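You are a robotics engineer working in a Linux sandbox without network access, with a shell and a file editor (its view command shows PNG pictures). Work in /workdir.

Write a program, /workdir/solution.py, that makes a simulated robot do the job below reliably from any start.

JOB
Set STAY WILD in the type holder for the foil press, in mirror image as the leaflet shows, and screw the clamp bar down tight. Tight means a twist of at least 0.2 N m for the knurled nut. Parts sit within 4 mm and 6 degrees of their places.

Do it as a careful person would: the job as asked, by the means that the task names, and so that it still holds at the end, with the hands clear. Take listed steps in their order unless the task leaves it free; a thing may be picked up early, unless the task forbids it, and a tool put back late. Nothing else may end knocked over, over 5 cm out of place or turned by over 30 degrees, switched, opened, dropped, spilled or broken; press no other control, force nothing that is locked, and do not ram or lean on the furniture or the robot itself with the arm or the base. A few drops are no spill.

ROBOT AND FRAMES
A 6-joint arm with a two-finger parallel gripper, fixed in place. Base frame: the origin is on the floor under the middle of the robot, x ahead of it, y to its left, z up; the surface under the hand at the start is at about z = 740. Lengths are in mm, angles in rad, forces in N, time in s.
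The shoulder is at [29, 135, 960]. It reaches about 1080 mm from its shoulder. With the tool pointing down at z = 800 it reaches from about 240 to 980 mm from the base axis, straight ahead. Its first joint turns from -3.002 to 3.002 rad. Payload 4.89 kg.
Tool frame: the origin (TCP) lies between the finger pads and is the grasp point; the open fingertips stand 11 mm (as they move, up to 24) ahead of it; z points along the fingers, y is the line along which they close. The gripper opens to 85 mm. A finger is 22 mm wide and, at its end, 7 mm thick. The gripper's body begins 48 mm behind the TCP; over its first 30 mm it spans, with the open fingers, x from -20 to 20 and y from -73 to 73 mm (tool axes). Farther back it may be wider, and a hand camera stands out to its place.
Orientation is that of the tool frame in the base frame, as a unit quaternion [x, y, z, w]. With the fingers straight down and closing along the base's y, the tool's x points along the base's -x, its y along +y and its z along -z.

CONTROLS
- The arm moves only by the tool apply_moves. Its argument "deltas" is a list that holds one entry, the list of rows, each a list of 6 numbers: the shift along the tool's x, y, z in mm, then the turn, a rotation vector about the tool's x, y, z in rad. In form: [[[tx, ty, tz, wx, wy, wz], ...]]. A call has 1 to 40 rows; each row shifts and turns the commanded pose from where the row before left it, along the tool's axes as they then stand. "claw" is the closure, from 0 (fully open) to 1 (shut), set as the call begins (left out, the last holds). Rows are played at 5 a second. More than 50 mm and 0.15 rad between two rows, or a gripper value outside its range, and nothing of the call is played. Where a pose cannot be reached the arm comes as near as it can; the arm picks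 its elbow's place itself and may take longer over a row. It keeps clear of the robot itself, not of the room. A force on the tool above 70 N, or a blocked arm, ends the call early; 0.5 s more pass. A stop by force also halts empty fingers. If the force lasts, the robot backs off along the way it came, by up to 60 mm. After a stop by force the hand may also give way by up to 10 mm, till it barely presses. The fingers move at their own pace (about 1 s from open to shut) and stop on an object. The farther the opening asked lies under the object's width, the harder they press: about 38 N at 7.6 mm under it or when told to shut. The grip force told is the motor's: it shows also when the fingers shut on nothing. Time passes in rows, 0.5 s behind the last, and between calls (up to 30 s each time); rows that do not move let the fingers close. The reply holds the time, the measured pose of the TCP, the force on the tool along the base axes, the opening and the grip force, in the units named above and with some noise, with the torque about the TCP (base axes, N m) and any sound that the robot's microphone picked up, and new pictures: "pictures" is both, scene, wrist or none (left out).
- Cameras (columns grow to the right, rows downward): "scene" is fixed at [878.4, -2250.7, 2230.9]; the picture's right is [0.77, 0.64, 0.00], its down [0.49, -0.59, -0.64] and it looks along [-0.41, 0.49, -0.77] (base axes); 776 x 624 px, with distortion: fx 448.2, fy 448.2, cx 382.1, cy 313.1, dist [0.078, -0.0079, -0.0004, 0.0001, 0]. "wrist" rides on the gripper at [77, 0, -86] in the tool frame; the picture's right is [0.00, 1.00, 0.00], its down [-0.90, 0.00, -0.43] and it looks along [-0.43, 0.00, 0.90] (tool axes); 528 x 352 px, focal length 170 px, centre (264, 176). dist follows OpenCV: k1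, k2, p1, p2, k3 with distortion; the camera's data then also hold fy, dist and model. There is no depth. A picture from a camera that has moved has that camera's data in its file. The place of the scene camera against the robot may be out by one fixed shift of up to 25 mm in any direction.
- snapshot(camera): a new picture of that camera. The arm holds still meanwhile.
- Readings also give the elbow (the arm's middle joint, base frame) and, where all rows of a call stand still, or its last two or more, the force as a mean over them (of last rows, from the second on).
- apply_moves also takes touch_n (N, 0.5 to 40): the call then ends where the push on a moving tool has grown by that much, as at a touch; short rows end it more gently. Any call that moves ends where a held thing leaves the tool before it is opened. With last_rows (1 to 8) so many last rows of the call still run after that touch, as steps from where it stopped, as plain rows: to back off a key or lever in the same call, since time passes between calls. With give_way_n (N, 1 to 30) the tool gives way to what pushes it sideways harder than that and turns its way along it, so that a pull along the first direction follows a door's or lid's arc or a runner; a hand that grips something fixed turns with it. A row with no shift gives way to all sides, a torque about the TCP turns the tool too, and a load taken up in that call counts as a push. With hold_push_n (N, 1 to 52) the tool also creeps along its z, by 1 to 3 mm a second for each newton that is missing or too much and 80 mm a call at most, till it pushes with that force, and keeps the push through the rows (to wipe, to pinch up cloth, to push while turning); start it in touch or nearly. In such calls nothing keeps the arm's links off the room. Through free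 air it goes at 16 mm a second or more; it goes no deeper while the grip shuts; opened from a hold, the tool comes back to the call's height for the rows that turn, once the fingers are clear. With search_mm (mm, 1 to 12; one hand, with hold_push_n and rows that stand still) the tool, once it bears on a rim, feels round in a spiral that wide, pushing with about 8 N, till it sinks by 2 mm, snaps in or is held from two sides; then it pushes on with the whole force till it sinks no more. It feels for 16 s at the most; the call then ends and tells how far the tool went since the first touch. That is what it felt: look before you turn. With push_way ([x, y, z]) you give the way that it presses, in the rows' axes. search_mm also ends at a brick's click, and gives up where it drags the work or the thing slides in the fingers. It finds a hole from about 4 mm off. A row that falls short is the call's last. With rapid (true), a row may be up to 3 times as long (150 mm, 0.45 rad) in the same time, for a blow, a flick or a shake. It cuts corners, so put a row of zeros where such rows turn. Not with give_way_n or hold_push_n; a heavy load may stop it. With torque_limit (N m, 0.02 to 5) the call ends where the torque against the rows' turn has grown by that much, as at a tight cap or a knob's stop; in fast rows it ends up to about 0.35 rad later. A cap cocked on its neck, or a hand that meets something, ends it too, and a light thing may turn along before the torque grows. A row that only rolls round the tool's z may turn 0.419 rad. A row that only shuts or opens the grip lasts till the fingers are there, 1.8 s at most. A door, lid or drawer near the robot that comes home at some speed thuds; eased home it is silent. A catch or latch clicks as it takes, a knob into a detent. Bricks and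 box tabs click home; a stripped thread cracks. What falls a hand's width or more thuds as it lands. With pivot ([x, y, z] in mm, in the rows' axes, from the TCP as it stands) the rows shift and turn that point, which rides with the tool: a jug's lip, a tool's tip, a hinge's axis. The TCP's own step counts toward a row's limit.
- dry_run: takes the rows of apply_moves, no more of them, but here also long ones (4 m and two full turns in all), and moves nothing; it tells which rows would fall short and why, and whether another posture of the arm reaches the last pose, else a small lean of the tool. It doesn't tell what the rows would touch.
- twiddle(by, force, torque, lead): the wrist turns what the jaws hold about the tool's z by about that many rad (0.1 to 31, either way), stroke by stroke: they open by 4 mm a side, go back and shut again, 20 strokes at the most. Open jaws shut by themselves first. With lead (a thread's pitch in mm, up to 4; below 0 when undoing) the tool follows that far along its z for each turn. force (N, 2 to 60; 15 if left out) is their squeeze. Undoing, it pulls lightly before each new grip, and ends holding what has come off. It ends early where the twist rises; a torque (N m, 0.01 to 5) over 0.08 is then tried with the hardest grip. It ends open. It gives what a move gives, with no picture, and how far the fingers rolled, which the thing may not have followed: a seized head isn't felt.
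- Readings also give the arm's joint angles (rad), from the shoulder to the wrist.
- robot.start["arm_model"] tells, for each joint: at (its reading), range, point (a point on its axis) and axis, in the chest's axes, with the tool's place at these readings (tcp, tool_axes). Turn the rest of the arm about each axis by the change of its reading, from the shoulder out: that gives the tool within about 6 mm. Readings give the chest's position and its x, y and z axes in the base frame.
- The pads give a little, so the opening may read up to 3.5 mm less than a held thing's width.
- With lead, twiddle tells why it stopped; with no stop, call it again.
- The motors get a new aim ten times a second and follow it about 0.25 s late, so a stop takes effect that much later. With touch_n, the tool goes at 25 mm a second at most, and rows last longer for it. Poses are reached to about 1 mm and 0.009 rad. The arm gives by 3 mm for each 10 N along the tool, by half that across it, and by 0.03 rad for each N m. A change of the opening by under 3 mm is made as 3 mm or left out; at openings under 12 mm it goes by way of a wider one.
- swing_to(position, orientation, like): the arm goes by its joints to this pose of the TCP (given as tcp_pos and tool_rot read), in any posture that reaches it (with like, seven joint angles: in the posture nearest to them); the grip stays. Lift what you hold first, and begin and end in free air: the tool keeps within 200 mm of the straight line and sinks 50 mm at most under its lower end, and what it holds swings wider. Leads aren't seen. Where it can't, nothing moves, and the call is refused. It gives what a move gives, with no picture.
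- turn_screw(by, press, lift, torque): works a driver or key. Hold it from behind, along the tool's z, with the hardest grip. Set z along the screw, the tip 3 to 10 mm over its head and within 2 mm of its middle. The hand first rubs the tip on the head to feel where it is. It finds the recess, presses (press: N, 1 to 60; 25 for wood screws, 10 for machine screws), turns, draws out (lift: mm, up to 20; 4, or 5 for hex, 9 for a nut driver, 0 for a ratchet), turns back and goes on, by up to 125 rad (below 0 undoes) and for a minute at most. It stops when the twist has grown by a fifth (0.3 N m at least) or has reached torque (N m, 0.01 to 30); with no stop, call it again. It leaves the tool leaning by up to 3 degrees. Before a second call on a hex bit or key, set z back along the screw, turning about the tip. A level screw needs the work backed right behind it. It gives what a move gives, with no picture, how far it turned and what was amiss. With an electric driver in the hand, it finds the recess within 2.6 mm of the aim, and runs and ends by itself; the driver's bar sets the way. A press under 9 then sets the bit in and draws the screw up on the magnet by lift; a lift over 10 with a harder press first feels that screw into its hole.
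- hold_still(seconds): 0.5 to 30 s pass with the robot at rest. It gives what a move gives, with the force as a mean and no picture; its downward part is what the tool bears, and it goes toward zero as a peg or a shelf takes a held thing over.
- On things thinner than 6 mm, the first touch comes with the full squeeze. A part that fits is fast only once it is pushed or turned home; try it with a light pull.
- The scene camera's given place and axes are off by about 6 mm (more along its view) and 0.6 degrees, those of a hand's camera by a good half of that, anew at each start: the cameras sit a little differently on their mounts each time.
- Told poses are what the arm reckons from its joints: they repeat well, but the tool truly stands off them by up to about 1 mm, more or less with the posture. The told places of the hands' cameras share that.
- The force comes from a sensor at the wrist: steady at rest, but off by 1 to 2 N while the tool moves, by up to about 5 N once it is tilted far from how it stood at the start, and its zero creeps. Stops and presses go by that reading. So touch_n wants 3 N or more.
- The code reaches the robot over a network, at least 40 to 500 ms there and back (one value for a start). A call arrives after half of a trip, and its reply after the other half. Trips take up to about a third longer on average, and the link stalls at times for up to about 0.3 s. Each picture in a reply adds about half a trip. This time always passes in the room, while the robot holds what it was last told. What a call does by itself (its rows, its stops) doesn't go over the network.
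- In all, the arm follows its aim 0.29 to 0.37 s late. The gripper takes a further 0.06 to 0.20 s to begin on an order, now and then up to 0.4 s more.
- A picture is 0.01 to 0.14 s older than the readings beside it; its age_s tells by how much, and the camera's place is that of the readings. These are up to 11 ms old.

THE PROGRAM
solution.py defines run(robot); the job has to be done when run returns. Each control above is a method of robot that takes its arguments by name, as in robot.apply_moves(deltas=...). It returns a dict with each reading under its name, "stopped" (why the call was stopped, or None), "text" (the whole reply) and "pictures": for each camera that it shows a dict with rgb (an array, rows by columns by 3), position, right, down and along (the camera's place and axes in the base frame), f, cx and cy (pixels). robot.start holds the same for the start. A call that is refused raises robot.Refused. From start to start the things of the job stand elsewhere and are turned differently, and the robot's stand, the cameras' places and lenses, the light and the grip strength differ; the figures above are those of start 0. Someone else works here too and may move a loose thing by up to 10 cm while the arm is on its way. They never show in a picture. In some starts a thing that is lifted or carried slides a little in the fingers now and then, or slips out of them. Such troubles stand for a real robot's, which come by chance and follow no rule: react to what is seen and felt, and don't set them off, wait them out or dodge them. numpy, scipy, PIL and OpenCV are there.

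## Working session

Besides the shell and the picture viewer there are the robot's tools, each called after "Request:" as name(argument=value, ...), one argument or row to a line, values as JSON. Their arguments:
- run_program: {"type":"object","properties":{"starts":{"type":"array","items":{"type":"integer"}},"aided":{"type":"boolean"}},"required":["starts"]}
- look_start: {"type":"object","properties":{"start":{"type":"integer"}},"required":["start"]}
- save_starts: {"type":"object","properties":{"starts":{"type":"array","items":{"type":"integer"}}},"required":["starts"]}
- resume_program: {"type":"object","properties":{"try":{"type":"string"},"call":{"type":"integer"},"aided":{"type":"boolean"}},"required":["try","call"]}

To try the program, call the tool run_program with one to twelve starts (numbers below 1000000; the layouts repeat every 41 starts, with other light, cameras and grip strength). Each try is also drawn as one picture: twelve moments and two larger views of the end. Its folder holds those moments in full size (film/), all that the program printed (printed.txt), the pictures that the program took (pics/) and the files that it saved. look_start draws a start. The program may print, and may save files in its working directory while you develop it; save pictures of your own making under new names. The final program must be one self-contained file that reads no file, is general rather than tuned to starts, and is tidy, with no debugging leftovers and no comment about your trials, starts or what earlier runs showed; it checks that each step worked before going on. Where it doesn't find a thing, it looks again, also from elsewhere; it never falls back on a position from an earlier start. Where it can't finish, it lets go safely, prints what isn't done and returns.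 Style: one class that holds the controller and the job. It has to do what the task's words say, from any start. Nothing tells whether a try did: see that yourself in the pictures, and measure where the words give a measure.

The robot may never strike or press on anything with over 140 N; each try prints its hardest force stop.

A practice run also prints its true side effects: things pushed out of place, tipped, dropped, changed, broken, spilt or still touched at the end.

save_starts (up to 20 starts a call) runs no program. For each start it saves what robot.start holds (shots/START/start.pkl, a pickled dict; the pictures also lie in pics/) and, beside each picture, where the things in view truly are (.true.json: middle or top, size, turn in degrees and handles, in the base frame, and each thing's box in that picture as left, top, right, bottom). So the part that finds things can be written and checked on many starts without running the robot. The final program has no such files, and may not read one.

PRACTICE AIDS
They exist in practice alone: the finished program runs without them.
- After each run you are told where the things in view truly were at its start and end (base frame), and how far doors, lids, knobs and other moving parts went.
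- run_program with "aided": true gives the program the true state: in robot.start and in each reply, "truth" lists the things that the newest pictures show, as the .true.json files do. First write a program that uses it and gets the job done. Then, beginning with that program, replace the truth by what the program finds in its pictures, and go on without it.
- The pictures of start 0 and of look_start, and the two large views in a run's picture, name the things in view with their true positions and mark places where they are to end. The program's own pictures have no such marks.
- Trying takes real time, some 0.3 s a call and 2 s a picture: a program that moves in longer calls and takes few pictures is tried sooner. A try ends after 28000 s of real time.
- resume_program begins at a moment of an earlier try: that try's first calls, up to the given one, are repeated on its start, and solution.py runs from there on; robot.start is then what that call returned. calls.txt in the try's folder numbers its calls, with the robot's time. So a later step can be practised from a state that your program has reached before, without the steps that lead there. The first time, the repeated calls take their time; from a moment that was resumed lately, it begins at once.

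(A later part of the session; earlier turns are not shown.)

```bash
cd /workdir; cat dev/src/d_survey.py dev/src/e_spots.py dev/src/f_ident.py
```

```text
    # ------------------------------------------------------------ mapping the table

    def overlook(self, bearing, radius, height):
        """A picture of the table, taken at a bearing and a radius from the arm's first joint."""
        camera = pointing_down(bearing + np.pi) @ turn(y=-0.25) @ self.mount
        position = self.shoulder * (1, 1, 0) + radius * heading(bearing) + (TABLE + height) * UP
        return self.travel(placed(camera, position) @ inverse(self.mount), FULL_OPENING, look=True)

    def map_frame(self, bearing):
        return shift(*self.shoulder[:2], TABLE) @ turn(z=bearing) @ shift(300, -MAP_SIZE[0] * MAP_PIXEL / 2)

    def top_view(self, pictures, frame, height, slant=1.7, prepare=None):
        """The median of pictures that are laid flat onto a level some height above the table."""
        rows, columns = np.indices(MAP_SIZE) * MAP_PIXEL
        grid = carry(frame, np.dstack([columns, rows, np.full(MAP_SIZE, height)])).astype(np.float32)
        layers = []
        for picture in pictures:
            camera = self.camera(picture).astype(np.float32)
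            rays = grid - camera[:3, 3]
            points = rays @ camera[:3, :3]
            pixels = project(self.lens, points)
            layer = sample(picture.rgb, pixels)
            layer = prepare(layer) if prepare else layer
            layer[(sample(picture.free, pixels) < 7) | (length(rays[..., :2]) > -slant * rays[..., 2])] = np.nan
            layers.append(layer)
        layers = np.sort(layers, 0)
        middle = np.maximum(np.isfinite(layers).sum(0, keepdims=True) - 1, 0) // 2
        return np.nan_to_num(np.take_along_axis(layers, middle, 0)[0])

    def match_rail(self, pictures, bearing):
        frame = self.map_frame(bearing)
        red = ramp(self.colours(self.top_view(pictures, frame, RAIL_TOP, slant=2.5))[RED], 0.35, 0.7)
        flanks = np.vstack([patch(-130, 130, 11, 21), patch(-130, 130, -21, -11)])
        ends = np.vstack([patch(138, 165, -5, 5), patch(-165, -138, -5, 5)])
        return match_pattern(frame, [(red, patch(-128, 128, -3, 3), 1), (red, flanks, -1), (red, ends, -0.5)], True)

    def find_rail(self):
        """Looks round until the holder's red rail lies ahead, and returns the rail's pose."""
        first = self.bearing(self.tool[:3, 3])
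        for offset in (0, 0.6, -0.6, 1.2, -1.2, 1.8, -1.8):
            bearing = np.clip(first + offset, -2.4, 2.4)
            for _ in range(3):
                rail, score = self.match_rail([self.overlook(bearing, 540, 420)], bearing)
                if score < 0.4:
                    break
                if score > 0.75 and abs(self.bearing(rail[:3, 3]) - bearing) < 0.3:
                    return rail
                bearing = self.bearing(rail[:3, 3])
        raise RuntimeError('the type holder was not found')

    def fit_holder(self, rail, pictures, calibrate):
        """Fits the holder to its rail, on that side of the rail where its other edges show."""
        offset = shift(y=-HOLDER.boxes[0, :, 1].mean())
        sides = [make_part(HOLDER, rail @ turn(z=yaw) @ offset, 'holder') for yaw in (0, np.pi)]
        sides = [self.fit(side, pictures, LEVEL, (9, 6, 4, 2.5, 1.5), calibrate=calibrate) for side in sides]
        sides = [self.fit(side, pictures, FIXED, (1.5,), creases=True) for side in sides]
        holder = max(sides, key=lambda side: side.crease_support)
        return self.fit(holder, pictures, LEVEL, (2, 1.5, 1.5), calibrate=calibrate)

    def find_holder(self):
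        """Finds the holder, and calibrates the hand camera by looking at it with the hand turned all ways."""
        for _ in range(3):
            rail = self.find_rail()
            bearing = self.bearing(rail[:3, 3])
            pictures = [self.picture()]
            for k, roll in enumerate(np.radians((-155, -100, -40, 40, 100, 155))):
                position = rail[:3, 3] - 40 * heading(bearing) + (95, 150)[k % 2] * UP
                pictures.append(self.travel(placed(pointing_down(bearing + np.pi + roll), position), look=True))
            holder = self.fit_holder(rail, pictures, calibrate=True)
            if holder.support > 0.6:
                self.holder, self.holder_pictures = holder, pictures
                return
            self.mount = self.told_mount
        raise RuntimeError('the type holder could not be measured')

    def match_furniture(self, pictures, frame):
        """The boards, the leaflet and the tote, as far as they show."""
        low, middle, high = (self.colours(self.top_view(pictures, frame, z)) for z in (BOARD_HEIGHT, 26, 58))
        found = []
        wood = ramp(low[BRASS], 0.12, 0.24) + ramp(low[BLUE], 0.3, 0.5)
        around = np.array([point for point in patch(-144, 144, -114, 114, 3) if (np.abs(point) > (132, 102)).any()])
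        within = np.array([point for point in patch(-128, 128, -98, 98, 3) if (np.abs(point) > (116, 86)).any()])
        for _ in range(2):
            pose, score = match_pattern(frame, [(wood, within, 1), (wood, around, -1)], True)
            if score > 0.55:
                found.append(make_part(BOARD, pose, 'board'))
                corners = carry(inverse(frame) @ pose, np.array([(-1, -1, 0), (1, -1, 0), (1, 1, 0), (-1, 1, 0)]) * (125, 95, 0))
                cv2.fillConvexPoly(wood, np.round(corners[:, :2] / MAP_PIXEL).astype(np.int32), 0)

        def stripe(start, end, half):
            return np.vstack([np.linspace(start, end, 60) + (0, side) for side in (-half, 0, half)]) * (1, np.sin(LEAFLET_LEAN))

        red, blue = ramp(middle[RED], 0.3, 0.7), ramp(high[BLUE], 0.3, 0.7)
        pose, score = match_pattern(frame, [
            (red, stripe((8, 30.5), (192, 30.5), 3), 0.3), (red, stripe((-184, 53), (-28, 26), 3), 0.2),
            (blue, stripe((9, 65.5), (192, 65.5), 7), 0.3), (blue, stripe((-176, 80), (-26, 55), 6), 0.2),
            (red, patch(-20, 2, 8, 22), -0.1), (red, patch(198, 220, 8, 22), -0.1)])
        if score > 0.45:
            found.append(make_part(LEAFLET, pose @ turn(x=np.pi / 2 - LEAFLET_LEAN), 'leaflet'))
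        self.note('leaflet', score)

        edges = ramp(self.top_view(pictures, frame, TOTE_HEIGHT, 2.2, edge_strength)[..., 0], 0.01, 0.06)
        cloth = ramp(np.maximum(high[BRASS] - 0.45, -high[RED] - 0.08), 0, 0.15)

        def rim(grow):
            sides = [patch(x, x + 0.1, -200, 200) for x in (-122 - grow, 122 + grow)]
            return np.vstack(sides + [patch(-95, 95, y, y + 0.1) for y in (-227 - grow, 227 + grow)])

        pose, score = match_pattern(frame, [(edges, rim(0), 1), (edges, rim(7), -0.5), (edges, rim(-7), -0.5),
                                            (cloth, patch(-100, 100, -200, 200, 5), 0.7), (cloth, rim(12), -0.7)], True)
        self.note('tote', score)
        if score > 0.3:
            found.append(make_part(TOTE, pose, 'tote'))
        return found

    def note(self, *words):
        pass

    def on_open_table(self, point):
        """Whether a point is within reach and not on the leaflet or in the tote."""
        tall = [part for part in self.furniture if part.shape is TOTE or part.shape is LEAFLET]
        return (330 < length(point[:2] - self.shoulder[:2]) < 1100
                and self.clearance(np.array([[*point[:2], TABLE + 15, 0]]), tall) > 0)

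    def ground(self, point):
        """The height of the table or board under a point."""
        boards = [part for part in self.furniture if part.shape is BOARD]
        return TABLE + BOARD_HEIGHT * (self.clearance(np.array([[*point[:2], TABLE + 4, 0]]), boards) < -2)

    def spots(self, frame, score, floor):
        """The places on the open table where a map peaks."""
        points = [carry(frame, np.r_[peak * MAP_PIXEL, 0][None])[0] for peak in peaks(score, floor, 13)]
        return [np.r_[point[:2], self.ground(point)] for point in points if self.on_open_table(point)]

    def nut_spots(self, pictures, frame, colours):
        """Places that look like a nut, a grey disc with a dark hole, the likeliest first."""
        radii = length(np.moveaxis(np.indices((23, 23)) - 11, 0, -1)) * MAP_PIXEL

        def mean(layer, inner, outer):
            kernel = ((radii >= inner) & (radii < outer)).astype(np.float32)
            return cv2.filter2D(layer, -1, kernel / kernel.sum())

        grey = 1 - ramp(np.abs(colours[[RED, BRASS, BLUE]]).max(0), 0.12, 0.3)
        wood = ramp(colours[BRASS], 0.12, 0.24)
        edges = ramp(self.top_view(pictures, frame, 25, prepare=edge_strength)[..., 0], 0.005, 0.04)
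        hole = ramp(mean(colours[BRIGHT], 6, 10) - mean(colours[BRIGHT], 0, 3), 0, 0.25)
        return self.spots(frame, mean(grey, 0, 10) * (mean(wood, 15, 21) + 0.5 * hole + 0.5 * mean(edges, 0, 14)), 0.3)

    def survey(self):
        """Maps the table from a fan of views. Returns where blocks and nuts seem to lie, and the bar's pose."""
        bearing = self.bearing(self.holder.pose[:3, 3])
        side = np.copysign(1, self.bearing(self.tool[:3, 3]) - bearing)
        pictures = [self.overlook(bearing + side * offset, 540, 420) for offset in np.linspace(0.9, -0.9, 6)]
        pictures += [self.overlook(bearing + side * offset, 660, 280) for offset in np.linspace(-0.72, 0.72, 7)]
        return self.digest(pictures)

    def digest(self, pictures):
        frame = self.map_frame(self.bearing(self.holder.pose[:3, 3]))
        top = self.top_view(pictures, frame, 22)
        beside = np.vstack([patch(-130, 130, 45, 70), patch(-130, 130, -70, -45)])
        beside = carry(inverse(frame) @ self.holder.pose, np.c_[beside, np.zeros(len(beside))])
        self.white = np.median(channels_of(sample(top, beside[:, :2] / MAP_PIXEL)), 0)
        self.furniture[1:] = max(self.match_furniture(pictures, frame), self.furniture[1:], key=len)
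        colours = self.colours(top)

        brass = cv2.GaussianBlur(ramp(colours[BRASS], 0.5, 0.75), (0, 0), 3.5)
        blue = ramp(colours[BLUE], 0.35, 0.7)
        flanks = np.vstack([patch(-126, 126, 17, 27), patch(-126, 126, -27, -17)])
        ends = np.vstack([patch(130, 145, -12, 12), patch(-145, -130, -12, 12)])
        bar, _ = match_pattern(frame, [(blue, patch(-124, 124, -10, 10), 1), (blue, flanks, -1), (blue, ends, -0.5)], True)
        return self.spots(frame, brass, 0.3), self.nut_spots(pictures, frame, colours), bar

    # ------------------------------------------------------------ close looks

    def shows(self, picture, point):
        """Whether a picture shows a point and its surroundings closely, and from above."""
        camera = self.camera(picture)
        ray = camera[:3, 3] - point
        pixel = project(self.lens, carry(inverse(camera), point[None]))
        return (length(ray) < 215 and ray[2] > 0.72 * length(ray) and sample(picture.free, pixel)[0] > 26
                and self.unhidden(camera[:3, 3], point[None], self.furniture)[0])

    def look_closely(self, point, pictures, count=3):
        """Pictures of a point from different sides: those of the list that show it, and new ones, which join the list."""
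        bearing = self.bearing(point)
        lens_free = free_pixels(self.lens, self.mount, FULL_OPENING)
        cameras = []
        for roll, lean, height in itertools.product((0, 0.9, -0.9, 1.8, -1.8, 2.7, -2.7), (0, 0.25, 0.5), (140, 175)):
            camera = turn(z=bearing) @ turn(y=-lean) @ pointing_down(np.pi + roll) @ self.mount
            cameras += [placed(camera, point + (*offset, height))
                        for offset in np.vstack([ring(radius, 8, start=bearing, end=bearing + 2 * np.pi) for radius in (35, 75)])]
        views = [SimpleNamespace(tool=camera @ inverse(self.mount), free=lens_free) for camera in cameras]
        views = [view for view in views if self.reachable(view.tool, 12) and self.shows(view, point)]

        def direction(view):
            return unit(self.camera(view)[:3, 3] - point)

        def novelty(view, others):
            return min([length(direction(view) - direction(other)) for other in others] + [0.65])

        good = []
        for picture in reversed(pictures):
            if self.shows(picture, point) and novelty(picture, good) > 0.3:
                good.append(picture)
        obstacles = self.obstacles()
        while len(good) < count and views:
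            def cost(view):
                distance, angle = apart(self.tool, view.tool)
                return distance / 400 + angle / 2 + length(self.camera(view)[:3, 3] - point) / 100 - 5 * novelty(view, good)

            views.sort(key=cost)
            while views and self.clearance(self.swept([views[0].tool], FULL_OPENING), obstacles) < 6:
                views.pop(0)
            if views:
                pictures.append(self.travel(views.pop(0).tool, FULL_OPENING, look=True))
                good.append(pictures[-1])
        return good[:count + 1]

    # ------------------------------------------------------------ telling what lies where

    def outline_planes(self, picture, point):
        """Planes (normal, offset) through the camera that touch the patch of brass seen near a point."""
        camera = self.camera(picture)
        rows, columns = np.indices(self.lens.size)
        rays = unit(np.dstack([(np.dstack([columns, rows]) - self.lens.centre) / self.lens.f, np.ones(rows.shape)]))
        miss = length(np.cross(rays, carry(inverse(camera), point[None])[0]))
        brass = (self.colours(picture.rgb)[BRASS] > 0.47) & (picture.free > 3) & (miss < 48)
        _, labels = cv2.connectedComponents(brass.astype(np.uint8))
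        votes = np.bincount(labels.ravel(), (brass * np.exp(-(miss / 14) ** 2)).ravel())
        if votes.max() < 15:
            return np.zeros((0, 4))
        inside = labels == votes.argmax()
        ahead = unit(rays[inside].mean(0))
        right = unit(np.cross((0, 1, 0), ahead))
        sideways = ring(1, 16) @ np.array([right, np.cross(ahead, right)])
        slopes = rays[inside] @ sideways.T / (rays[inside] @ ahead)[:, None]
        whole = (picture.free[inside] > 5)[slopes.argmax(0)] & (miss[inside] < 46)[slopes.argmax(0)]
        normals = unit(sideways - slopes.max(0)[:, None] * ahead)[whole] @ camera[:3, :3].T
        return np.c_[normals, normals @ camera[:3, 3]]

    def block_guesses(self, planes, point, letter, firmness):
        """Poses that make a block touch its outline's planes, each with its misfit; firmness keeps them level."""
        shape = block_shape(letter)
        corners = np.vstack([list(itertools.product(*box.T)) for box in shape.boxes]
                            + [[(x, y, BLOCK_HEIGHT) for x in shape.boxes[0, :, 0] * 0.6 for y in (-15, 7)]]) - shape.middle
        sides = [turn(), turn(y=np.pi / 2), turn(y=-np.pi / 2), turn(x=np.pi / 2), turn(x=np.pi)]
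        turns = Rotation.from_matrix([(turn(z=yaw) @ side)[:3, :3] for side in sides for yaw in np.arange(12) * np.pi / 6])
        places, strayed = np.tile(point, (len(turns), 1)), np.zeros((len(turns), 6))
        stiffness = np.array([1e-4, 1e-4, 1e-3, firmness, firmness, 3])
        for tolerance in (8, 5, 3, 2, 1.5, 1.5):
            spokes = corners @ turns.as_matrix().transpose(0, 2, 1)
            touching = np.take_along_axis(spokes, (planes[:, :3] @ spokes.transpose(0, 2, 1)).argmax(2)[..., None], 1)
            misses = planes[:, 3] - ((touching + places[:, None]) * planes[:, :3]).sum(-1)
            slopes = np.dstack([np.broadcast_to(planes[:, :3], touching.shape), np.cross(touching, planes[:, :3])])
            weighted = slopes.transpose(0, 2, 1) / (1 + (misses[:, None] / tolerance) ** 2)
            steps = np.linalg.solve(weighted @ slopes + np.diag(stiffness),
                                    weighted @ misses[..., None] - (stiffness * strayed)[..., None])[..., 0]
            places, turns, strayed = places + steps[:, :3], Rotation.from_rotvec(steps[:, 3:]) * turns, strayed + steps
        lowest = places[:, 2] + spokes[..., 2].min(1)
        misfits = (np.log1p((misses / 1.2) ** 2).mean(1) + np.repeat([0, 0.1, 0.1, 0.25, 0.25], 12)
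                   + 0.01 * np.maximum(np.abs(lowest - TABLE - 4) - 6, 0) ** 2)
        guesses = []
        for k in np.argsort(misfits)[:20]:
            pose = shift(*places[k]) @ turn(*turns[k].as_rotvec()) @ shift(*-shape.middle)
            if all(apart(pose, guess.pose)[1] > 0.25 for _, guess in guesses):
                guesses.append((misfits[k], make_part(shape, pose, letter)))
        return guesses[:3]

    def fit_resting(self, part, pictures, reaches=(5, 3, 2, 1.5), **options):
        """Fits a part that lies flat on one of its sides, unless the pictures show that it leans."""
        loose = self.fit(part, pictures, LOOSE, reaches, **options)
        flat = levelled(min(loose, part, key=lean_of))
        flat = self.fit(flat, pictures, sliding_give(flat.pose[2, :3], 10), reaches, **options)
        return loose if lean_of(loose) > 0.14 and loose.support > flat.support + 0.03 else flat

    def letters_left(self):
        return [letter for letter in LINE if letter not in self.done]

    def read_block(self, point, pictures):
        """For each letter that is left the best fit of its block to what lies at a point, with the evidence for it."""
        planes = np.vstack([self.outline_planes(picture, point) for picture in pictures] + [np.zeros((0, 4))])
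        if len(planes) < 20:
            return {}
        guesses = [guess for letter in self.letters_left() for firmness in (40, 4000)
                   for guess in self.block_guesses(planes, point, letter, firmness)]
        least = min(misfit for misfit, _ in guesses)
        best = {}
        for misfit, guess in guesses:
            if misfit < least + 0.6:
                fit = self.fit_resting(guess, pictures)
                hover = np.abs(lowest_of(fit) - TABLE - np.array([0, BOARD_HEIGHT])).min()
                fit.evidence = (fit.count * (fit.support - 0.35) / len(pictures) + 20 * (least - misfit)
                                + 30 * max(fit.mark_support - 0.5, 0) - 3 * max(hover - 1, 0))
                best[fit.name] = max(fit, best.get(fit.name, fit), key=lambda other: other.evidence)
        return best

    def add_nut(self, point, pictures):
        """Notes the nut that lies at a point, if there is one."""
        if not pictures:
            return
        guesses = [make_part(NUT, shift(*point[:2] + offset, self.ground(point))) for offset in [(0, 0), *ring(6, 5)]]
        nut = max((self.fit_resting(guess, pictures, (6, 4, 2.5, 1.5)) for guess in guesses), key=lambda fit: fit.support)
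        self.note('nut', point, nut.pose[:3, 3], nut.support, lean_of(nut))
        if nut.support > 0.37 and not self.occupied(middle_of(nut), 18):
            self.parts.append(make_part(NUT, nut.pose, NUTS[0]))

    def read_bar(self, pose):
        """The bar that lies at about a pose on the map, if there is one."""
        guesses = [make_part(BAR, shift(z=height) @ pose, 'bar') for height in (0, 8, 16)]
        ends = carry(guesses[1].pose, np.array([(-100, 0, 8), (100, 0, 8)]))
        pictures = [picture for end in ends for picture in self.look_closely(end, [], 2)]
        if not pictures:
            return None
        fits = [self.fit(guess, pictures, LOOSE, (9, 6, 4, 2.5, 1.5)) for guess in guesses]
        bar = max(fits, key=lambda fit: fit.support)
        self.note('bar', bar.pose[:3, 3], bar.support, lean_of(bar))
        return bar if bar.support > 0.4 else None

    def known(self, name):
        """The loose part that is to be used for a step, if one is known."""
        if name in NUTS:
            for nut in [part for part in self.parts if part.shape is NUT]:
                nut.name = name
        return next((part for part in self.parts if part.name == name), None)

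    def occupied(self, point, distance):
        """Whether a known part lies within a distance of a point, seen from above."""
        return any(length((middle_of(part) - point)[:2]) < distance for part in self.parts + self.set_parts())

    def forget(self, part):
        self.parts = [other for other in self.parts if other is not part]

    def add_block(self, readings):
        """Notes a newly read block, and gives each loose block the letter that suits it best, all considered."""
        letters = self.letters_left()
        best = max(readings.values(), key=lambda fit: fit.evidence, default=None)
        if best is None or best.evidence < 4:
            return
        self.parts.append(make_part(best.shape, best.pose))
        self.parts[-1].readings = readings
        blocks = [part for part in self.parts if hasattr(part, 'readings')]
        evidence = [[block.readings[letter].evidence if letter in block.readings else -50 for letter in letters]
                    for block in blocks]
        chosen = dict(zip(*linear_sum_assignment(np.array(evidence), maximize=True)))
        for k, block in enumerate(blocks):
            fit = block.readings.get(letters[chosen[k]]) if k in chosen else None
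            if fit is None:
                block.name = None
            elif fit.name != block.name:
                block.shape, block.pose, block.name = fit.shape, fit.pose, fit.name

    def recalibrate(self, readings, pictures):
        """Refines the camera's mount, and the holder with it, on blocks whose letters read clearly."""
        fits = [max(reading.values(), key=lambda fit: fit.evidence) for reading in readings if reading]
        sightings = [(fit, [picture for picture in pictures if self.shows(picture, middle_of(fit))], LOOSE)
                     for fit in fits if fit.mark_support > 0.5 and upright(fit)]
        sightings = [sighting for sighting in sightings if sighting[1]]
        self.holder = self.fit_together([(self.holder, self.holder_pictures, sliding_give(UP, 1.0)), *sightings],
                                        (3, 2.5, 2, 1.5, 1.5), calibrate=True)[0]
        self.note('recal', len(sightings), self.holder.pose[:3, 3], self.holder.support, twist(inverse(self.told_mount) @ self.mount) * [1, 1, 1, 100, 100, 100])

    def take_stock(self):
        """Maps the table, forgets the loose parts that are gone, and looks closely at what is new."""
        block_spots, nut_spots, bar_pose = self.survey()
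        for part in self.parts:
            spots = [bar_pose[:3, 3]] if part.shape is BAR else nut_spots if part.shape is NUT else block_spots
            if part.name is None or not any(length((middle_of(part) - spot)[:2]) < 22 for spot in spots):
                self.forget(part)
        block_spots = [spot for spot in block_spots if self.letters_left() and not self.occupied(spot, 22)]
        block_spots.sort(key=lambda spot: abs(self.bearing(spot) - self.bearing(self.tool[:3, 3])))
        self.parts += [make_part(LUMP, shift(*spot)) for spot in block_spots + nut_spots[:2]]
        pictures = []
        views = [(spot + 12 * UP, self.look_closely(spot + 12 * UP, pictures)) for spot in block_spots]
        self.parts = [part for part in self.parts if part.shape is not LUMP]
        if len(views) > 4:
            self.recalibrate([self.read_block(*view) for view in views], pictures)
        for view in views:
            self.add_block(self.read_block(*view))
        for spot in nut_spots[:7]:
            if sum(part.shape is NUT for part in self.parts + self.set_parts()) < 2 and not self.occupied(spot, 20):
                self.add_nut(spot, self.look_closely(spot + 12 * UP, pictures))
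        if 'bar' not in self.done and not self.known('bar'):
            self.parts += [bar for bar in [self.read_bar(bar_pose)] if bar]
        self.note('stock', *[f'{p.name}{middle_of(p).round().astype(int)}/{np.degrees(np.arccos(min(1, p.pose[2, 2]))):.0f}' for p in self.parts])
```

```bash
cd /workdir; cat dev/src/g_plan.py dev/src/h_job.py
```

```text
    # ------------------------------------------------------------ planning grasps

    def places_for(self, name):
        """The poses, all as good as each other, in which a part is to end."""
        if name in NUTS:
            seat = shift((STUD_X, -STUD_X)[NUTS.index(name)], STUD_Y, LEDGE_TOP + BAR_HEIGHT)
            return [self.holder.pose @ seat @ turn(z=yaw) for yaw in np.arange(12) * np.pi / 6]
        if name == 'bar':
            return [self.holder.pose @ shift(0, STUD_Y, LEDGE_TOP) @ turn(z=yaw) for yaw in (0, np.pi)]
        x = POCKET_END - sum(WIDTH[letter] for letter in LINE[:LINE.index(name)]) - WIDTH[name] / 2
        return [self.holder.pose @ shift(x, (POCKET_FRONT + POCKET_BACK) / 2, FLOOR)]

    def best_place(self, name, grasp):
        """That place for a part where the hand has room and its last joint is least turned, if there is one."""
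        tall = [part for part in self.furniture if part.name in ('tote', 'leaflet')]
        options = []
        for place in self.places_for(name):
            tool = self.leaned(place @ grasp.tool, place[:3, 3], 0.1)
            gap = self.clearance(self.swept([tool, shift(z=HOVER) @ tool], grasp.width + 14), tall, 30)
            if gap > 0 and self.reachable(tool):
                options.append((abs(self.posture(tool)[2] + 0.3) - gap / 20, place))
        return min(options, key=lambda option: option[0])[1] if options else None

    def approach(self, part, grasp, skew=(0, 0, 0)):
        """The tool's pose for a grasp and an opening with which the hand can come and go, or None.

        skew turns the fingers out of line with the part, which then has to yield as they close.
        """
        tool = part.pose @ grasp.tool @ swung(np.eye(4), pads_at(grasp.width), skew)
        if self.posture(tool)[1] < -250 * part.shape.play:
            return None
        tool = self.leaned(tool, middle_of(part), part.shape.play)
        tools = np.array([tool @ shift(z=-HOVER * share) for share in (0, 0.3, 0.6, 1)]
                         + [shift(z=HOVER * share) @ tool for share in (0.5, 1)])
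        others = self.obstacles(part)
        if (-tool[2, 2] < np.cos(MOST_TILT) or not self.reachable(tool) or not self.reachable(tools, -8).all()
                or self.clearance(self.swept([tool], grasp.width), others, 1) < 0):
            return None
        for opening in grasp.width + np.array([20, 14, 9]):
            if any(skew) and self.clearance(self.swept(tools[:4], opening), [part]) < 0:
                break
            gap = self.clearance(self.swept(tools, opening), others, 4)
            if gap >= 0:
                merit = grasp.merit + gap / 4 + (opening - grasp.width) / 10 - abs(self.posture(tool)[2]) / 10
                return SimpleNamespace(grasp=grasp, tool=tool, opening=opening, merit=merit)
        return None

    def direct_approach(self, part):
        """The best approach with which a part can go straight to its place, or None."""
        options = [self.approach(part, grasp) for grasp in part.shape.fitting]
        options = [option for option in options if option and self.best_place(part.name, option.grasp) is not None]
        return max(options, default=None, key=lambda option: option.merit)

    def all_grasps(self, part):
        """The grasps that come from above and leave enough of the part's faces between the pads, firmest first."""
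        grasps = list(part.shape.fitting)
        for (frame, width, face), angle in itertools.product(part.shape.grips, np.radians(np.arange(0, 360, 7.5))):
            axes = frame @ turn(y=angle)
            tilt = np.arccos(np.clip(-(part.pose @ axes)[2, 2], -1, 1))
            if tilt > MOST_TILT:
                continue
            points = carry(inverse(axes) @ frame, np.insert(face, 1, 0, axis=1))
            middle = carry(inverse(axes), part.shape.middle[None])[0]
            for side, depth in itertools.product(np.arange(-14, 14.1, 1.75), np.arange(-10, 12.1, 1.5)):
                pressed = points[(np.abs(points[:, 0] - side) < 11) & (points[:, 2] < depth)]
                if len(pressed) > 20:
                    merit = (2 * np.log(min(len(pressed), 250) / 250) - length((pressed.mean(0) - middle)[::2]) / 10
                             - abs(side - pressed[:, 0].mean()) / 10 - tilt)
                    grasps.append(make_grasp(axes @ shift(side, 0, depth - tip_ahead(width)), width, merit))
        return sorted(grasps, key=lambda grasp: -grasp.merit)

    def clears(self, part, grasp, poses):
        """Whether a grasp keeps the fingers off the rest of the part, and off the ground in each of its poses."""
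        balls = hand_balls(round(grasp.width))
        for pose in poses:
            tool = pose @ grasp.tool
            floor = lowest_of(make_part(part.shape, pose))
            if -tool[2, 2] < np.cos(MOST_TILT) or (carry(tool, balls[:, :3])[:, 2] - balls[:, 3]).min() < floor + 1.7:
                return False
        balls = hand_balls(round(grasp.width + 6))
        balls = np.c_[carry(grasp.tool, balls[:, :3]), balls[:, 3]]
        return self.clearance(balls, [make_part(part.shape, shift())]) >= 0

    def free_spots(self, part):
        """A few level spots with room all round, on the boards or else beside the holder."""
        on_board = np.insert(patch(-105, 105, -75, 75, 15), 2, BOARD_HEIGHT, axis=1)
        beside = np.array([(x, y, 0) for x in (-60, 0, 60) for y in (-85, 85)])
        spots = [carry(board.pose, on_board) for board in self.furniture if board.shape is BOARD]
        spots = np.vstack(spots or [carry(self.holder.pose, beside)])
        others = [other for other in self.obstacles(part) if other.name not in ('board', 'table')]
        room = np.array([self.clearance(np.array([[*spot + 10 * UP, 0]]), others, 70) for spot in spots])
        merits = (room - np.maximum(length((spots - self.shoulder)[:, :2]) - 700, 0) / 5
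                  - length(spots - middle_of(part)) / 30)
        chosen = []
        for spot in spots[np.argsort(-merits)]:
            if len(chosen) < 3 and all(length(spot - other) > 50 for other in chosen):
                chosen.append(spot)
        return chosen

    def stand_for(self, part, grasp, rest, spots):
        """A pose on a free spot in which a part can be put down, and from where it can go on; or None."""
        start = part.pose @ grasp.tool
        for spot in spots:
            poses = [shift(*spot) @ turn(z=yaw) @ rest for yaw in np.arange(18) * np.pi / 9]
            for pose in sorted(poses, key=lambda pose: apart(start, pose @ grasp.tool)[1]):
                with self.supposing(part, pose) as moved:
                    option = self.approach(moved, grasp)
                    body = np.insert(carry(shift(z=4) @ pose, part.shape.points), 3, 0, axis=1)
                    if (option and self.reachable(option.tool, 20) and option.opening > grasp.width + 10
                            and self.clearance(body, self.obstacles(moved)) > 0):
                        if self.direct_approach(moved) if upright(moved) else self.detour(moved, part.shape.rests[:1]):
                            return pose
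        return None

    @contextmanager
    def supposing(self, part, pose):
        """Lets the planning go on as if a part lay at another pose."""
        parts, moved = self.parts, make_part(part.shape, pose, part.name)
        self.parts = [other for other in parts if other is not part] + [moved]
        try:
            yield moved
        finally:
            self.parts = parts

    def detour(self, part, rests, skew=0.0):
        """An approach to a part with which it can be put down in a better way, and that way; or None."""
        grasps, spots = self.all_grasps(part)[::5 if skew else 1], self.free_spots(part)
        skews = np.insert(ring(skew, 8 if skew else 1), 1, 0, axis=1)
        for rest in rests:
            usable = (make_grasp(grasp.tool @ turn(z=flip), grasp.width, grasp.merit) for grasp in grasps
                      if self.clears(part, grasp, [rest, part.pose]) for flip in (0, np.pi))
            options = filter(None, (self.approach(part, grasp, skew) for grasp in usable for skew in skews))
            for option in sorted(itertools.islice(options, 24), key=lambda option: -option.merit)[:6]:
                if self.stand_for(part, option.grasp, rest, spots) is not None:
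                    return option, rest
        return None

    # ------------------------------------------------------------ handling parts

    def confirm(self, part, picture):
        """Refines the pose of a part that should not have moved, and fails if the picture does not show it there."""
        seen = self.fit(part, [picture], sliding_give(part.pose[2, :3]), (5, 3, 2, 1.5), covers=self.obstacles(part))
        distance, angle = apart(part.pose, seen.pose)
        self.note('confirm', part.name, seen.support, seen.mark_support, seen.count, twist(inverse(part.pose) @ seen.pose))
        if seen.support < 0.33 or distance > 5 or (angle > 0.15 and part.shape is not NUT):
            raise Mishap('the part is not where it was')
        part.pose = placed(part.pose, seen.pose[:3, 3]) if part.shape is NUT else seen.pose

    def check_hold(self, picture):
        """Measures how far the held part has slid down between the pads, and tells whether it is seen there."""
        held = self.held
        across, up = held.pose[1, :3], self.carried().pose[2, :3]
        down = unit(across * (across @ up) - up)
        give = block_diag(0.3 * np.eye(3) + 5 * np.outer(down, down),
                          0.005 * np.eye(3) + 0.3 * np.outer(across, across) * (held.shape is BAR))
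        guesses = [make_part(held.shape, self.carried().pose @ shift(*slide * down)) for slide in (0, 3.5, 7)]
        fits = [self.fit(guess, [picture], give, (4, 2.5, 1.5)) for guess in guesses]
        seen = fits[np.argmax([fit.support - 0.03 * k for k, fit in enumerate(fits)])]
        self.note('hold', held.name, np.array([f.support for f in fits]), seen.count, 'slid', twist(inverse(self.carried().pose) @ seen.pose))
        if seen.support > 0.3 and apart(self.carried().pose, seen.pose)[0] > 1.0:
            held.pose = inverse(self.tool) @ seen.pose
        return seen.support > 0.3

    def pick(self, part, approach):
        """Takes a part and lifts it."""
        offset = inverse(part.pose) @ approach.tool
        self.in_doubt = part
        self.confirm(part, self.travel(approach.tool @ shift(z=-HOVER), approach.opening, look=True))
        for _ in range(3):
            if self.feel(part.pose @ offset, force=5.0, look=True):
                raise Mishap('the fingers met something on their way to the part')
            self.confirm(part, self.picture())
            if apart(self.tool, part.pose @ offset)[0] < 1.2:
                break
        self.move(opening=0)
        width = approach.grasp.width
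        self.note('closed', self.opening, self.reply['finger_force'], twist(inverse(part.pose @ offset) @ self.tool))
        if not width - 3.5 < self.opening < width + 2:
            raise Mishap('the fingers did not close on the part')
        pose = inverse(self.tool) @ part.pose
        closing = pose @ approach.grasp.tool
        pads = carry(closing, pads_at(width)[None])[0]
        pose = shift(y=-pads[1]) @ swung(pose, pads, turn_onto(closing[:3, 1], np.array([0, 1, 0])))
        self.forget(part)
        self.held = make_part(part.shape, pose, part.name)
        self.held.width = width
        self.move(shift(z=HOVER) @ self.tool, step=12)

    def carried(self):
        """The held part in the base frame."""
        return make_part(self.held.shape, self.tool @ self.held.pose, self.held.name)

    def held_grasp(self):
        return make_grasp(inverse(self.held.pose), self.held.width)

    def tool_for(self, pose):
        """The tool's pose that brings the held part to a pose."""
        return self.leaned(pose @ inverse(self.held.pose), pose[:3, 3], 0.1)

    def held_in(self, frame):
        """Where the held part is, in some frame."""
        return (inverse(frame) @ self.carried().pose)[:3, 3]

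    def let_go(self, opening):
        """Opens the fingers, and returns the part that they held."""
        part, self.held = self.carried(), None
        self.move(opening=opening)
        return part

    def back_off(self, distance=HOVER):
        """Draws the fingers straight back, and takes a picture."""
        return self.move(self.tool @ shift(z=-distance), step=10, look=True)

    def put_down(self, rests):
        """Puts the held part on a free spot, and looks how it stands."""
        part, grasp = self.carried(), self.held_grasp()
        spots = self.free_spots(part)
        stands = (self.stand_for(part, grasp, rest, spots) for rest in rests)
        as_held = shift(*spots[0] - (*middle_of(part)[:2], lowest_of(part))) @ part.pose
        pose = next((stand for stand in stands if stand is not None), as_held)
        self.note('put down', pose is not as_held, pose[:3, 3], np.degrees(np.arccos(-self.tool_for(pose)[2, 2])))
        self.check_hold(self.travel(self.tool_for(shift(z=HOVER) @ pose), look=True))
        if not self.feel(self.tool_for(shift(z=6) @ pose)):
            self.feel(self.tool_for(shift(z=-5) @ pose), step=1.5)
        self.note('touched down', self.carried().pose[:3, 3] - pose[:3, 3])
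        self.in_doubt = part = self.let_go(grasp.width + 12)
        self.parts.append(part)
        self.back_off()
        if part.shape is BAR:
            self.forget(part)
            return
        pictures = self.look_closely(middle_of(part), [])
        self.forget(part)
        if part.shape is NUT:
            self.add_nut(middle_of(part), pictures)
        else:
            self.add_block(self.read_block(middle_of(part), pictures))

    def rearrange(self, part):
        """Puts a part that cannot go straight to its place down in a better way, or else a neighbour that hinders."""
        def distance(other):
            return length(middle_of(other) - middle_of(part))

        near = [other for other in self.parts if other.name and other.shape is not BAR and distance(other) < 65]
        for skew, other in itertools.product((0, 0.2, 0.35), sorted(near, key=distance)):
            plan = self.detour(other, other.shape.rests[:1] if upright(other) else other.shape.rests, skew)
            if plan:
                approach, rest = plan
                self.note('detour', other.name, 'skew', skew, approach.merit, approach.opening, approach.grasp.width, np.degrees(np.arccos(-approach.tool[2, 2])), rest[2, 2])
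                self.pick(other, approach)
                self.put_down([rest, *other.shape.rests])
                return
        self.in_doubt = part
        raise Mishap('there is no room to take the part')

    # ------------------------------------------------------------ the steps of the job

    def hover_over(self, name, height):
        """Brings the held part over its place, checks the hold and the holder, and returns the place."""
        place = self.best_place(name, self.held_grasp())
        if place is None:
            raise Mishap('the part cannot be brought to its place as it is held')
        picture = self.travel(self.tool_for(place @ shift(z=height)), look=True)
        if not self.check_hold(picture):
            raise Mishap('the part does not sit in the fingers as it should')
        covers = [self.carried(), *self.set_parts()]
        seen = self.fit(self.holder, [picture], sliding_give(UP), (5, 3, 2, 1.5), covers=covers)
        self.note('holder', seen.support, seen.count, twist(inverse(self.holder.pose) @ seen.pose))
        if seen.count > 15 and (seen.support < 0.4 or apart(self.holder.pose, seen.pose)[0] > 2.5):
            self.in_doubt = self.holder
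            raise Mishap('the holder is not where it was')
        return place

    def set_block(self, letter):
        """Lowers the held block into the holder by touch, and slides it up to the line."""
        place = self.hover_over(letter, 42)
        last = letter == LINE[-1]
        aim = np.array([-1.8 if last else -3.0, -0.5])
        self.move(self.tool_for(place @ shift(*aim, 28)), step=6)
        for _ in range(7):
            self.feel(self.tool_for(place @ shift(*aim, -3)), step=2.0)
            height = self.held_in(place)[2]
            self.note('down', self.held_in(place), self.reply['wrist_force'])
            if height < 3:
                break
            self.check_hold(self.move(shift(z=3) @ self.tool, step=3, look=True))
            if height > 13:
                aim += (-1.0, 0)
            elif height > LEDGE_TOP - FLOOR - 0.7:
                aim += (0.5 if last else -0.4, -0.8)
            else:
                aim += (0, 0.9)
            self.move(self.tool_for(place @ shift(*aim, height + 3)), step=1.5)
        else:
            raise Mishap('the block does not go into the holder')
        if not last:
            self.feel(shift(*place[:3, 0] * (1.5 - self.held_in(place)[0]) + 0.3 * UP) @ self.tool, step=1.0)
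            self.note('packed', self.held_in(place), self.reply['stopped'] is not None)
        self.check_place(self.let_go(34), self.back_off())

    def check_place(self, part, picture):
        """Fails unless the picture shows a part in its place."""
        seen = self.fit(part, [picture], sliding_give(UP, 0.5), (5, 3, 2, 1.5), covers=self.obstacles())
        place = min(self.places_for(part.name), key=lambda place: apart(place, seen.pose)[1])
        distance, angle = apart(place, seen.pose)
        self.note('placed', part.name, seen.support, seen.mark_support, seen.count, twist(inverse(place) @ seen.pose))
        if max(seen.support, seen.mark_support) < 0.35 or distance > 4 or angle > 0.1:
            raise Mishap('the part does not sit in its place')

    def lower_onto_studs(self, place, depth):
        """Lowers the held part until the studs are about so deep in its holes, feeling for them if need be."""
        top = STUD_TOP + TABLE - place[2, 3]
        for offset in ((0, 0), (0, 1.5), (0, -1.5), (1.5, 0), (-1.5, 0)):
            self.move(self.tool_for(place @ shift(*offset, top + 4)), step=6)
            self.feel(self.tool_for(place @ shift(*offset, top - depth - 1)), step=1.0, force=5.0)
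            self.note('stud', self.held_in(place) - top * UP, self.reply['stopped'] is not None)
            if self.held_in(place)[2] > top - 4:
                self.read(self.robot.apply_moves(deltas=[[[0.0] * 6] * 5], hold_push_n=8, search_mm=3))
                self.note('search', self.held_in(place) - top * UP, self.reply['stopped'])
            if self.held_in(place)[2] <= top - 4:
                return
            self.check_hold(self.move(shift(z=15) @ self.tool, step=4, look=True))
        raise Mishap('the part does not go onto the studs')

    def set_bar(self):
        place = self.hover_over('bar', 45)
        self.lower_onto_studs(place, 6.5)
        self.let_go(34)
        self.check_place(make_part(BAR, place, 'bar'), self.back_off(60))

    def set_nut(self, name):
        """Sets the held nut on its stud, runs it down and tightens it."""
        place = self.hover_over(name, 35)
        self.lower_onto_studs(place, 7.0)
        grip_height = self.held_grasp().tool[2, 3]
        self.held = None
        for _ in range(8):
            left = self.tool[2, 3] - grip_height - place[2, 3]
            self.read(self.robot.twiddle(by=float(np.clip(2 * np.pi * (left + 1), 6, 31)), force=15, torque=0.08, lead=1))
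            self.note('twiddle', left, self.opening, self.reply['stopped'], self.reply['text'].split('\n')[-3:-1])
            if self.opening < 20:
                raise Mishap('the nut came off the stud')
            if (self.reply['stopped'] or left < 0.5) and self.tighten(place):
                self.back_off(50)
                return
        raise RuntimeError(f'the {name} does not get tight')

    def tighten(self, place):
        """Turns a nut on with the hardest grip, and tells whether it bore well over the twist asked for."""
        most = 0.0
        for _ in range(3):
            tool = self.leaned(place @ NUT.fitting[0].tool, place[:3, 3], 0.1)
            tool = tool @ turn(z=-0.6 - self.posture(tool)[2])
            self.move(placed(tool, np.r_[self.tool[:2, 3], tool[2, 3]]), step=4, opening=36)
            zero = np.mean([self.robot.hold_still(seconds=0.5)['wrist_torque'][2] for _ in range(3)])
            self.move(opening=0)
            twists = [0.0]
            while len(twists) < 30 and most < 1.45 * TIGHT:
                self.read(self.robot.apply_moves(deltas=[[[0, 0, 0, 0, 0, 0.03]]]))
                twists.append(self.reply['wrist_torque'][2] - zero)
                most = max(most, np.mean(twists[-2:]))
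            self.note('tighten', self.opening, zero, most, np.array(twists))
            self.move(opening=36)
            if not 0.5 * TIGHT < most < 1.35 * TIGHT:
                break
        return most > 1.2 * TIGHT

    # ------------------------------------------------------------ the job

    def recover(self):
        """After a mishap: puts down what the hand still holds, frees the hand, and forgets what may have moved."""
        doubted = self.in_doubt
        self.read(self.robot.apply_moves(deltas=[[[0.0] * 6]]))
        if self.held and self.opening > self.held.width - 4:
            self.move(shift(z=HOVER) @ self.tool, step=10)
            self.put_down(self.held.shape.rests)
        else:
            self.held = None
            if self.reply['finger_force'] > 5:
                self.move(opening=self.opening + 8)
            with suppress(Mishap):
                self.back_off()
        self.forget(doubted)
        if doubted is self.holder:
            self.find_holder()

    def install(self, name):
        """Finds a part and brings it to its place, trying again where something goes wrong."""
        upset = False
        for _ in range(20):
            try:
                if upset:
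                    self.recover()
                    upset = False
                part = self.known(name)
                approach = part and self.direct_approach(part)
                if part is None:
                    self.take_stock()
                elif approach is None:
                    self.rearrange(part)
                else:
                    self.pick(part, approach)
                    if name in NUTS:
                        self.set_nut(name)
                    elif name == 'bar':
                        self.set_bar()
                    else:
                        self.set_block(name)
                    self.done.append(name)
                    return
            except Mishap as mishap:
                print(f'{name}: {mishap}')
                self.note('MISHAP', name, mishap, self.tool[:3, 3])
                upset = True
        raise RuntimeError(f'{name} could not be put in its place')

    def run(self):
        try:
            self.find_holder()
            for name in STEPS:
                self.install(name)
            self.move(shift(z=80) @ self.tool)
            print('The line is set and the clamp bar is screwed down.')
        except (RuntimeError, Mishap, self.robot.Refused) as trouble:
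            print(f'Stopped: {trouble}. Not done: {", ".join(name for name in STEPS if name not in self.done)}.')
            self.in_doubt = None
            with suppress(RuntimeError, Mishap, self.robot.Refused):
                self.recover()
```

```bash
cd /workdir/dev; cat off.py v.py c.py rep.py tail.py d2.py build.sh ed.py
```

```text
import sys,glob,pickle,time,numpy as np,cv2
from types import SimpleNamespace
src=''.join(open(f).read() for f in sorted(glob.glob('/workdir/dev/src/[a-y]_*.py')))
import os
_f=f'/tmp/main_{os.getpid()}.py'; open(_f,'w').write(src); exec(compile(src,_f,'exec'))
np.set_printoptions(precision=2,suppress=True,linewidth=200)
def logs(run): return pickle.load(open(glob.glob(f'/workdir/runs/{run}/log.pkl')[0],'rb'))
def make(L):
    J=TypeSetter(SimpleNamespace(start=L[0])); J.note=lambda *a:print('  ',*a); return J
def pic(J,l): J.read(l); return J.picture()
def truth(L):
    T={}
    for l in L:
        for t in l.get('truth') or []: T.setdefault(t['name']+(str(t['centre'][:2]) if 'nut' in t['name'] else ''),t)
    return T
def yaw(T): return np.degrees(np.arctan2(T[1,0],T[0,0]))
def setup(s,run='012'):
    """J with holder, furniture; survey results; close pictures with their log entries"""
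    import os
    L=logs(f'{run}_start{s}'); J=make(L); f=f'/workdir/dev/cache_{run}_{s}.pkl'
    k=int(open(glob.glob(f'/workdir/runs/{run}_start{s}/out.txt')[0]).read().split()[0])
    PL=[(i,l) for i,l in enumerate(L) if l.get('pictures') and i>0]
    cal=[l for i,l in PL if i<=k][-7:]; rest=[l for i,l in PL if i>k]
    if os.path.exists(f):
        d=pickle.load(open(f,'rb')); J.mount,J.white=J.told_mount@d["m"],d["w"]; J.holder=make_part(HOLDER,d['h'],'holder')
        J.furniture=[make_part({'table':TABLE_TOP,'board':BOARD,'tote':TOTE,'leaflet':LEAFLET}[n],p,n) for n,p in d['f']]
    else:
        note=J.note; J.note=lambda *a:None
        P=[pic(J,l) for l in cal]; rail,_=J.match_rail([P[0]],J.bearing(np.array(truth(L)['type holder']['centre'])))
        J.holder=J.fit_holder(rail,P,True)
        b,bar,n,_=J.digest([pic(J,l) for l in rest[:13]]); J.note=note
        d=dict(m=inverse(J.told_mount)@J.mount,w=J.white,h=J.holder.pose,f=[(p.name,p.pose) for p in J.furniture],b=b,bar=bar,n=n); pickle.dump(d,open(f,'wb'))
    close=[]
    for l in rest[13:]:
        p=pic(J,l); p.log=l; close.append(p)
    return J,L,d,close,rest[:13]
def good_views(J,point,pictures,count=3):
    good=[]
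    for p in reversed(pictures):
        if J.shows(p,point) and all(length(unit(J.camera(p)[:3,3]-point)-unit(J.camera(o)[:3,3]-point))>0.3 for o in good): good.append(p)
    return good[:count+1]
def crop(J,p,point,im=None,R=36,Z=3):
    im=p.rgb if im is None else im
    c=project(J.lens,carry(inverse(J.camera(p)),point[None]))[0]
    M=np.array([[Z,0,Z*(R-c[0])],[0,Z,Z*(R-c[1])]],float)
    return cv2.warpAffine(im,M,(2*R*Z,2*R*Z),flags=cv2.INTER_CUBIC),M
def sheet(ims,n,name='m.png'):
    ims=[np.clip(i if i.ndim==3 else np.dstack([i]*3),0,255).astype(np.uint8) for i in ims]
    ims+= [np.zeros_like(ims[0])]*(-len(ims)%n)
    cv2.imwrite('/workdir/dev/'+name,np.vstack([np.hstack(ims[i:i+n]) for i in range(0,len(ims),n)])[...,::-1])
STARTS=(1,2,3,4,5,6,9,10,11,15,18,23)
# view: run calls... -> sheet of wrist pictures (zoom on the lower middle if -z)
from off import *
a=sys.argv[1:]; z='-z' in a; a=[x for x in a if x!='-z']
L=logs(a[0]); ims=[]
for k in a[1:]:
    k=int(k); l=L[k]
    if not l.get('pictures'): print(k,'no picture'); continue
    im=l['pictures']['wrist']['rgb']
    im=cv2.resize(im[130:290,164:364],None,fx=2.5,fy=2.5,interpolation=cv2.INTER_CUBIC) if z else im.copy()
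    cv2.putText(im,str(k),(4,16),0,0.55,(255,255,0),2); ims.append(im)
sheet(ims,3)
# calls: run a b
from off import *
L=logs(sys.argv[1])
for k in range(int(sys.argv[2]),min(len(L),int(sys.argv[3])+1)):
    l=L[k]; a=dict(l['args']); n=len(a.pop('deltas',[[]])[0])
    print(k,l['t'],l['call'][:7],n,a,l['tcp_pos'],'F',l['wrist_force'],'T',l['wrist_torque'],'w',l['grip_width'],l['finger_force'],(l['stopped'] or '')[:90],[x for x in l['text'].split('\n') if 'sound' in x or 'hear' in x])
"""replay a logged run through a given main file"""
import sys,pickle,glob,numpy as np
from types import SimpleNamespace
class End(Exception): pass
class Fake:
    class Refused(Exception): pass
    def __init__(s,L,stop=None): s.L=L; s.k=0; s.start=L[0]; s.stop=stop or len(L)-1
    def __getattr__(s,name):
        def call(**a):
            if s.k>=s.stop: raise End()
            s.k+=1
            if s.L[s.k]['call']!=name: raise End(f'diverged at {s.k}')
            return s.L[s.k]
        return call
def load(f):
    G={'__name__':'m'}; exec(compile(open(f).read(),f,'exec'),G); return SimpleNamespace(**G)
def logs(run): return pickle.load(open(f'/workdir/runs/{run}/log.pkl','rb'))


# ---- development logger
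import pickle, time, traceback
class Recorder:
    def __init__(s, robot):
        s._r = robot; s.Refused = robot.Refused; s.log = []; s.start = s._keep('start', {}, robot.start)
    def _keep(s, name, args, reply):
        l = {k: v for k, v in reply.items()}; l['call'] = name; l['args'] = args
        if l.get('pictures'): l['pictures'] = {k: v for k, v in l['pictures'].items() if k == 'wrist'}
        s.log.append(l); return {k: v for k, v in reply.items() if k != 'truth'}
    def __getattr__(s, name):
        return lambda **a: s._keep(name, a, getattr(s._r, name)(**a))
def run(robot):
    np.set_printoptions(precision=2, suppress=True, linewidth=220, legacy='1.25')
    rec = Recorder(robot); out = open('out.txt', 'w')
    def note(self, *w):
        print('%4d %6.1f' % (len(rec.log) - 1, rec.log[-1]['t']), *[round(float(x), 2) if isinstance(x, (float, np.floating)) else x for x in w], file=out, flush=True)
    TypeSetter.note = note
    J = TypeSetter(rec); t0 = time.process_time()
    try: dev(J)
    except Exception: traceback.print_exc(file=out); print('CRASH', traceback.format_exc()[-300:])
    finally:
        J.note('cpu', time.process_time() - t0); pickle.dump(rec.log, open('log.pkl', 'wb'))
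def dev(J): J.run()
#!/bin/bash
cd /workdir/dev; cat src/[a-y]_*.py > main.py; cat main.py tail.py $1 > ../solution.py; python -m py_compile ../solution.py
def sub(f,a,b):
    s=open('/workdir/dev/src/'+f).read(); assert s.count(a)==1,(f,a,s.count(a))
    open('/workdir/dev/src/'+f,'w').write(s.replace(a,b))
def between(f,a,b,new):
    s=open('/workdir/dev/src/'+f).read(); assert s.count(a)==1,(f,a,s.count(a)); i=s.index(a); j=s.index(b,i) if b else len(s)
    open('/workdir/dev/src/'+f,'w').write(s[:i]+new+s[j:])
```

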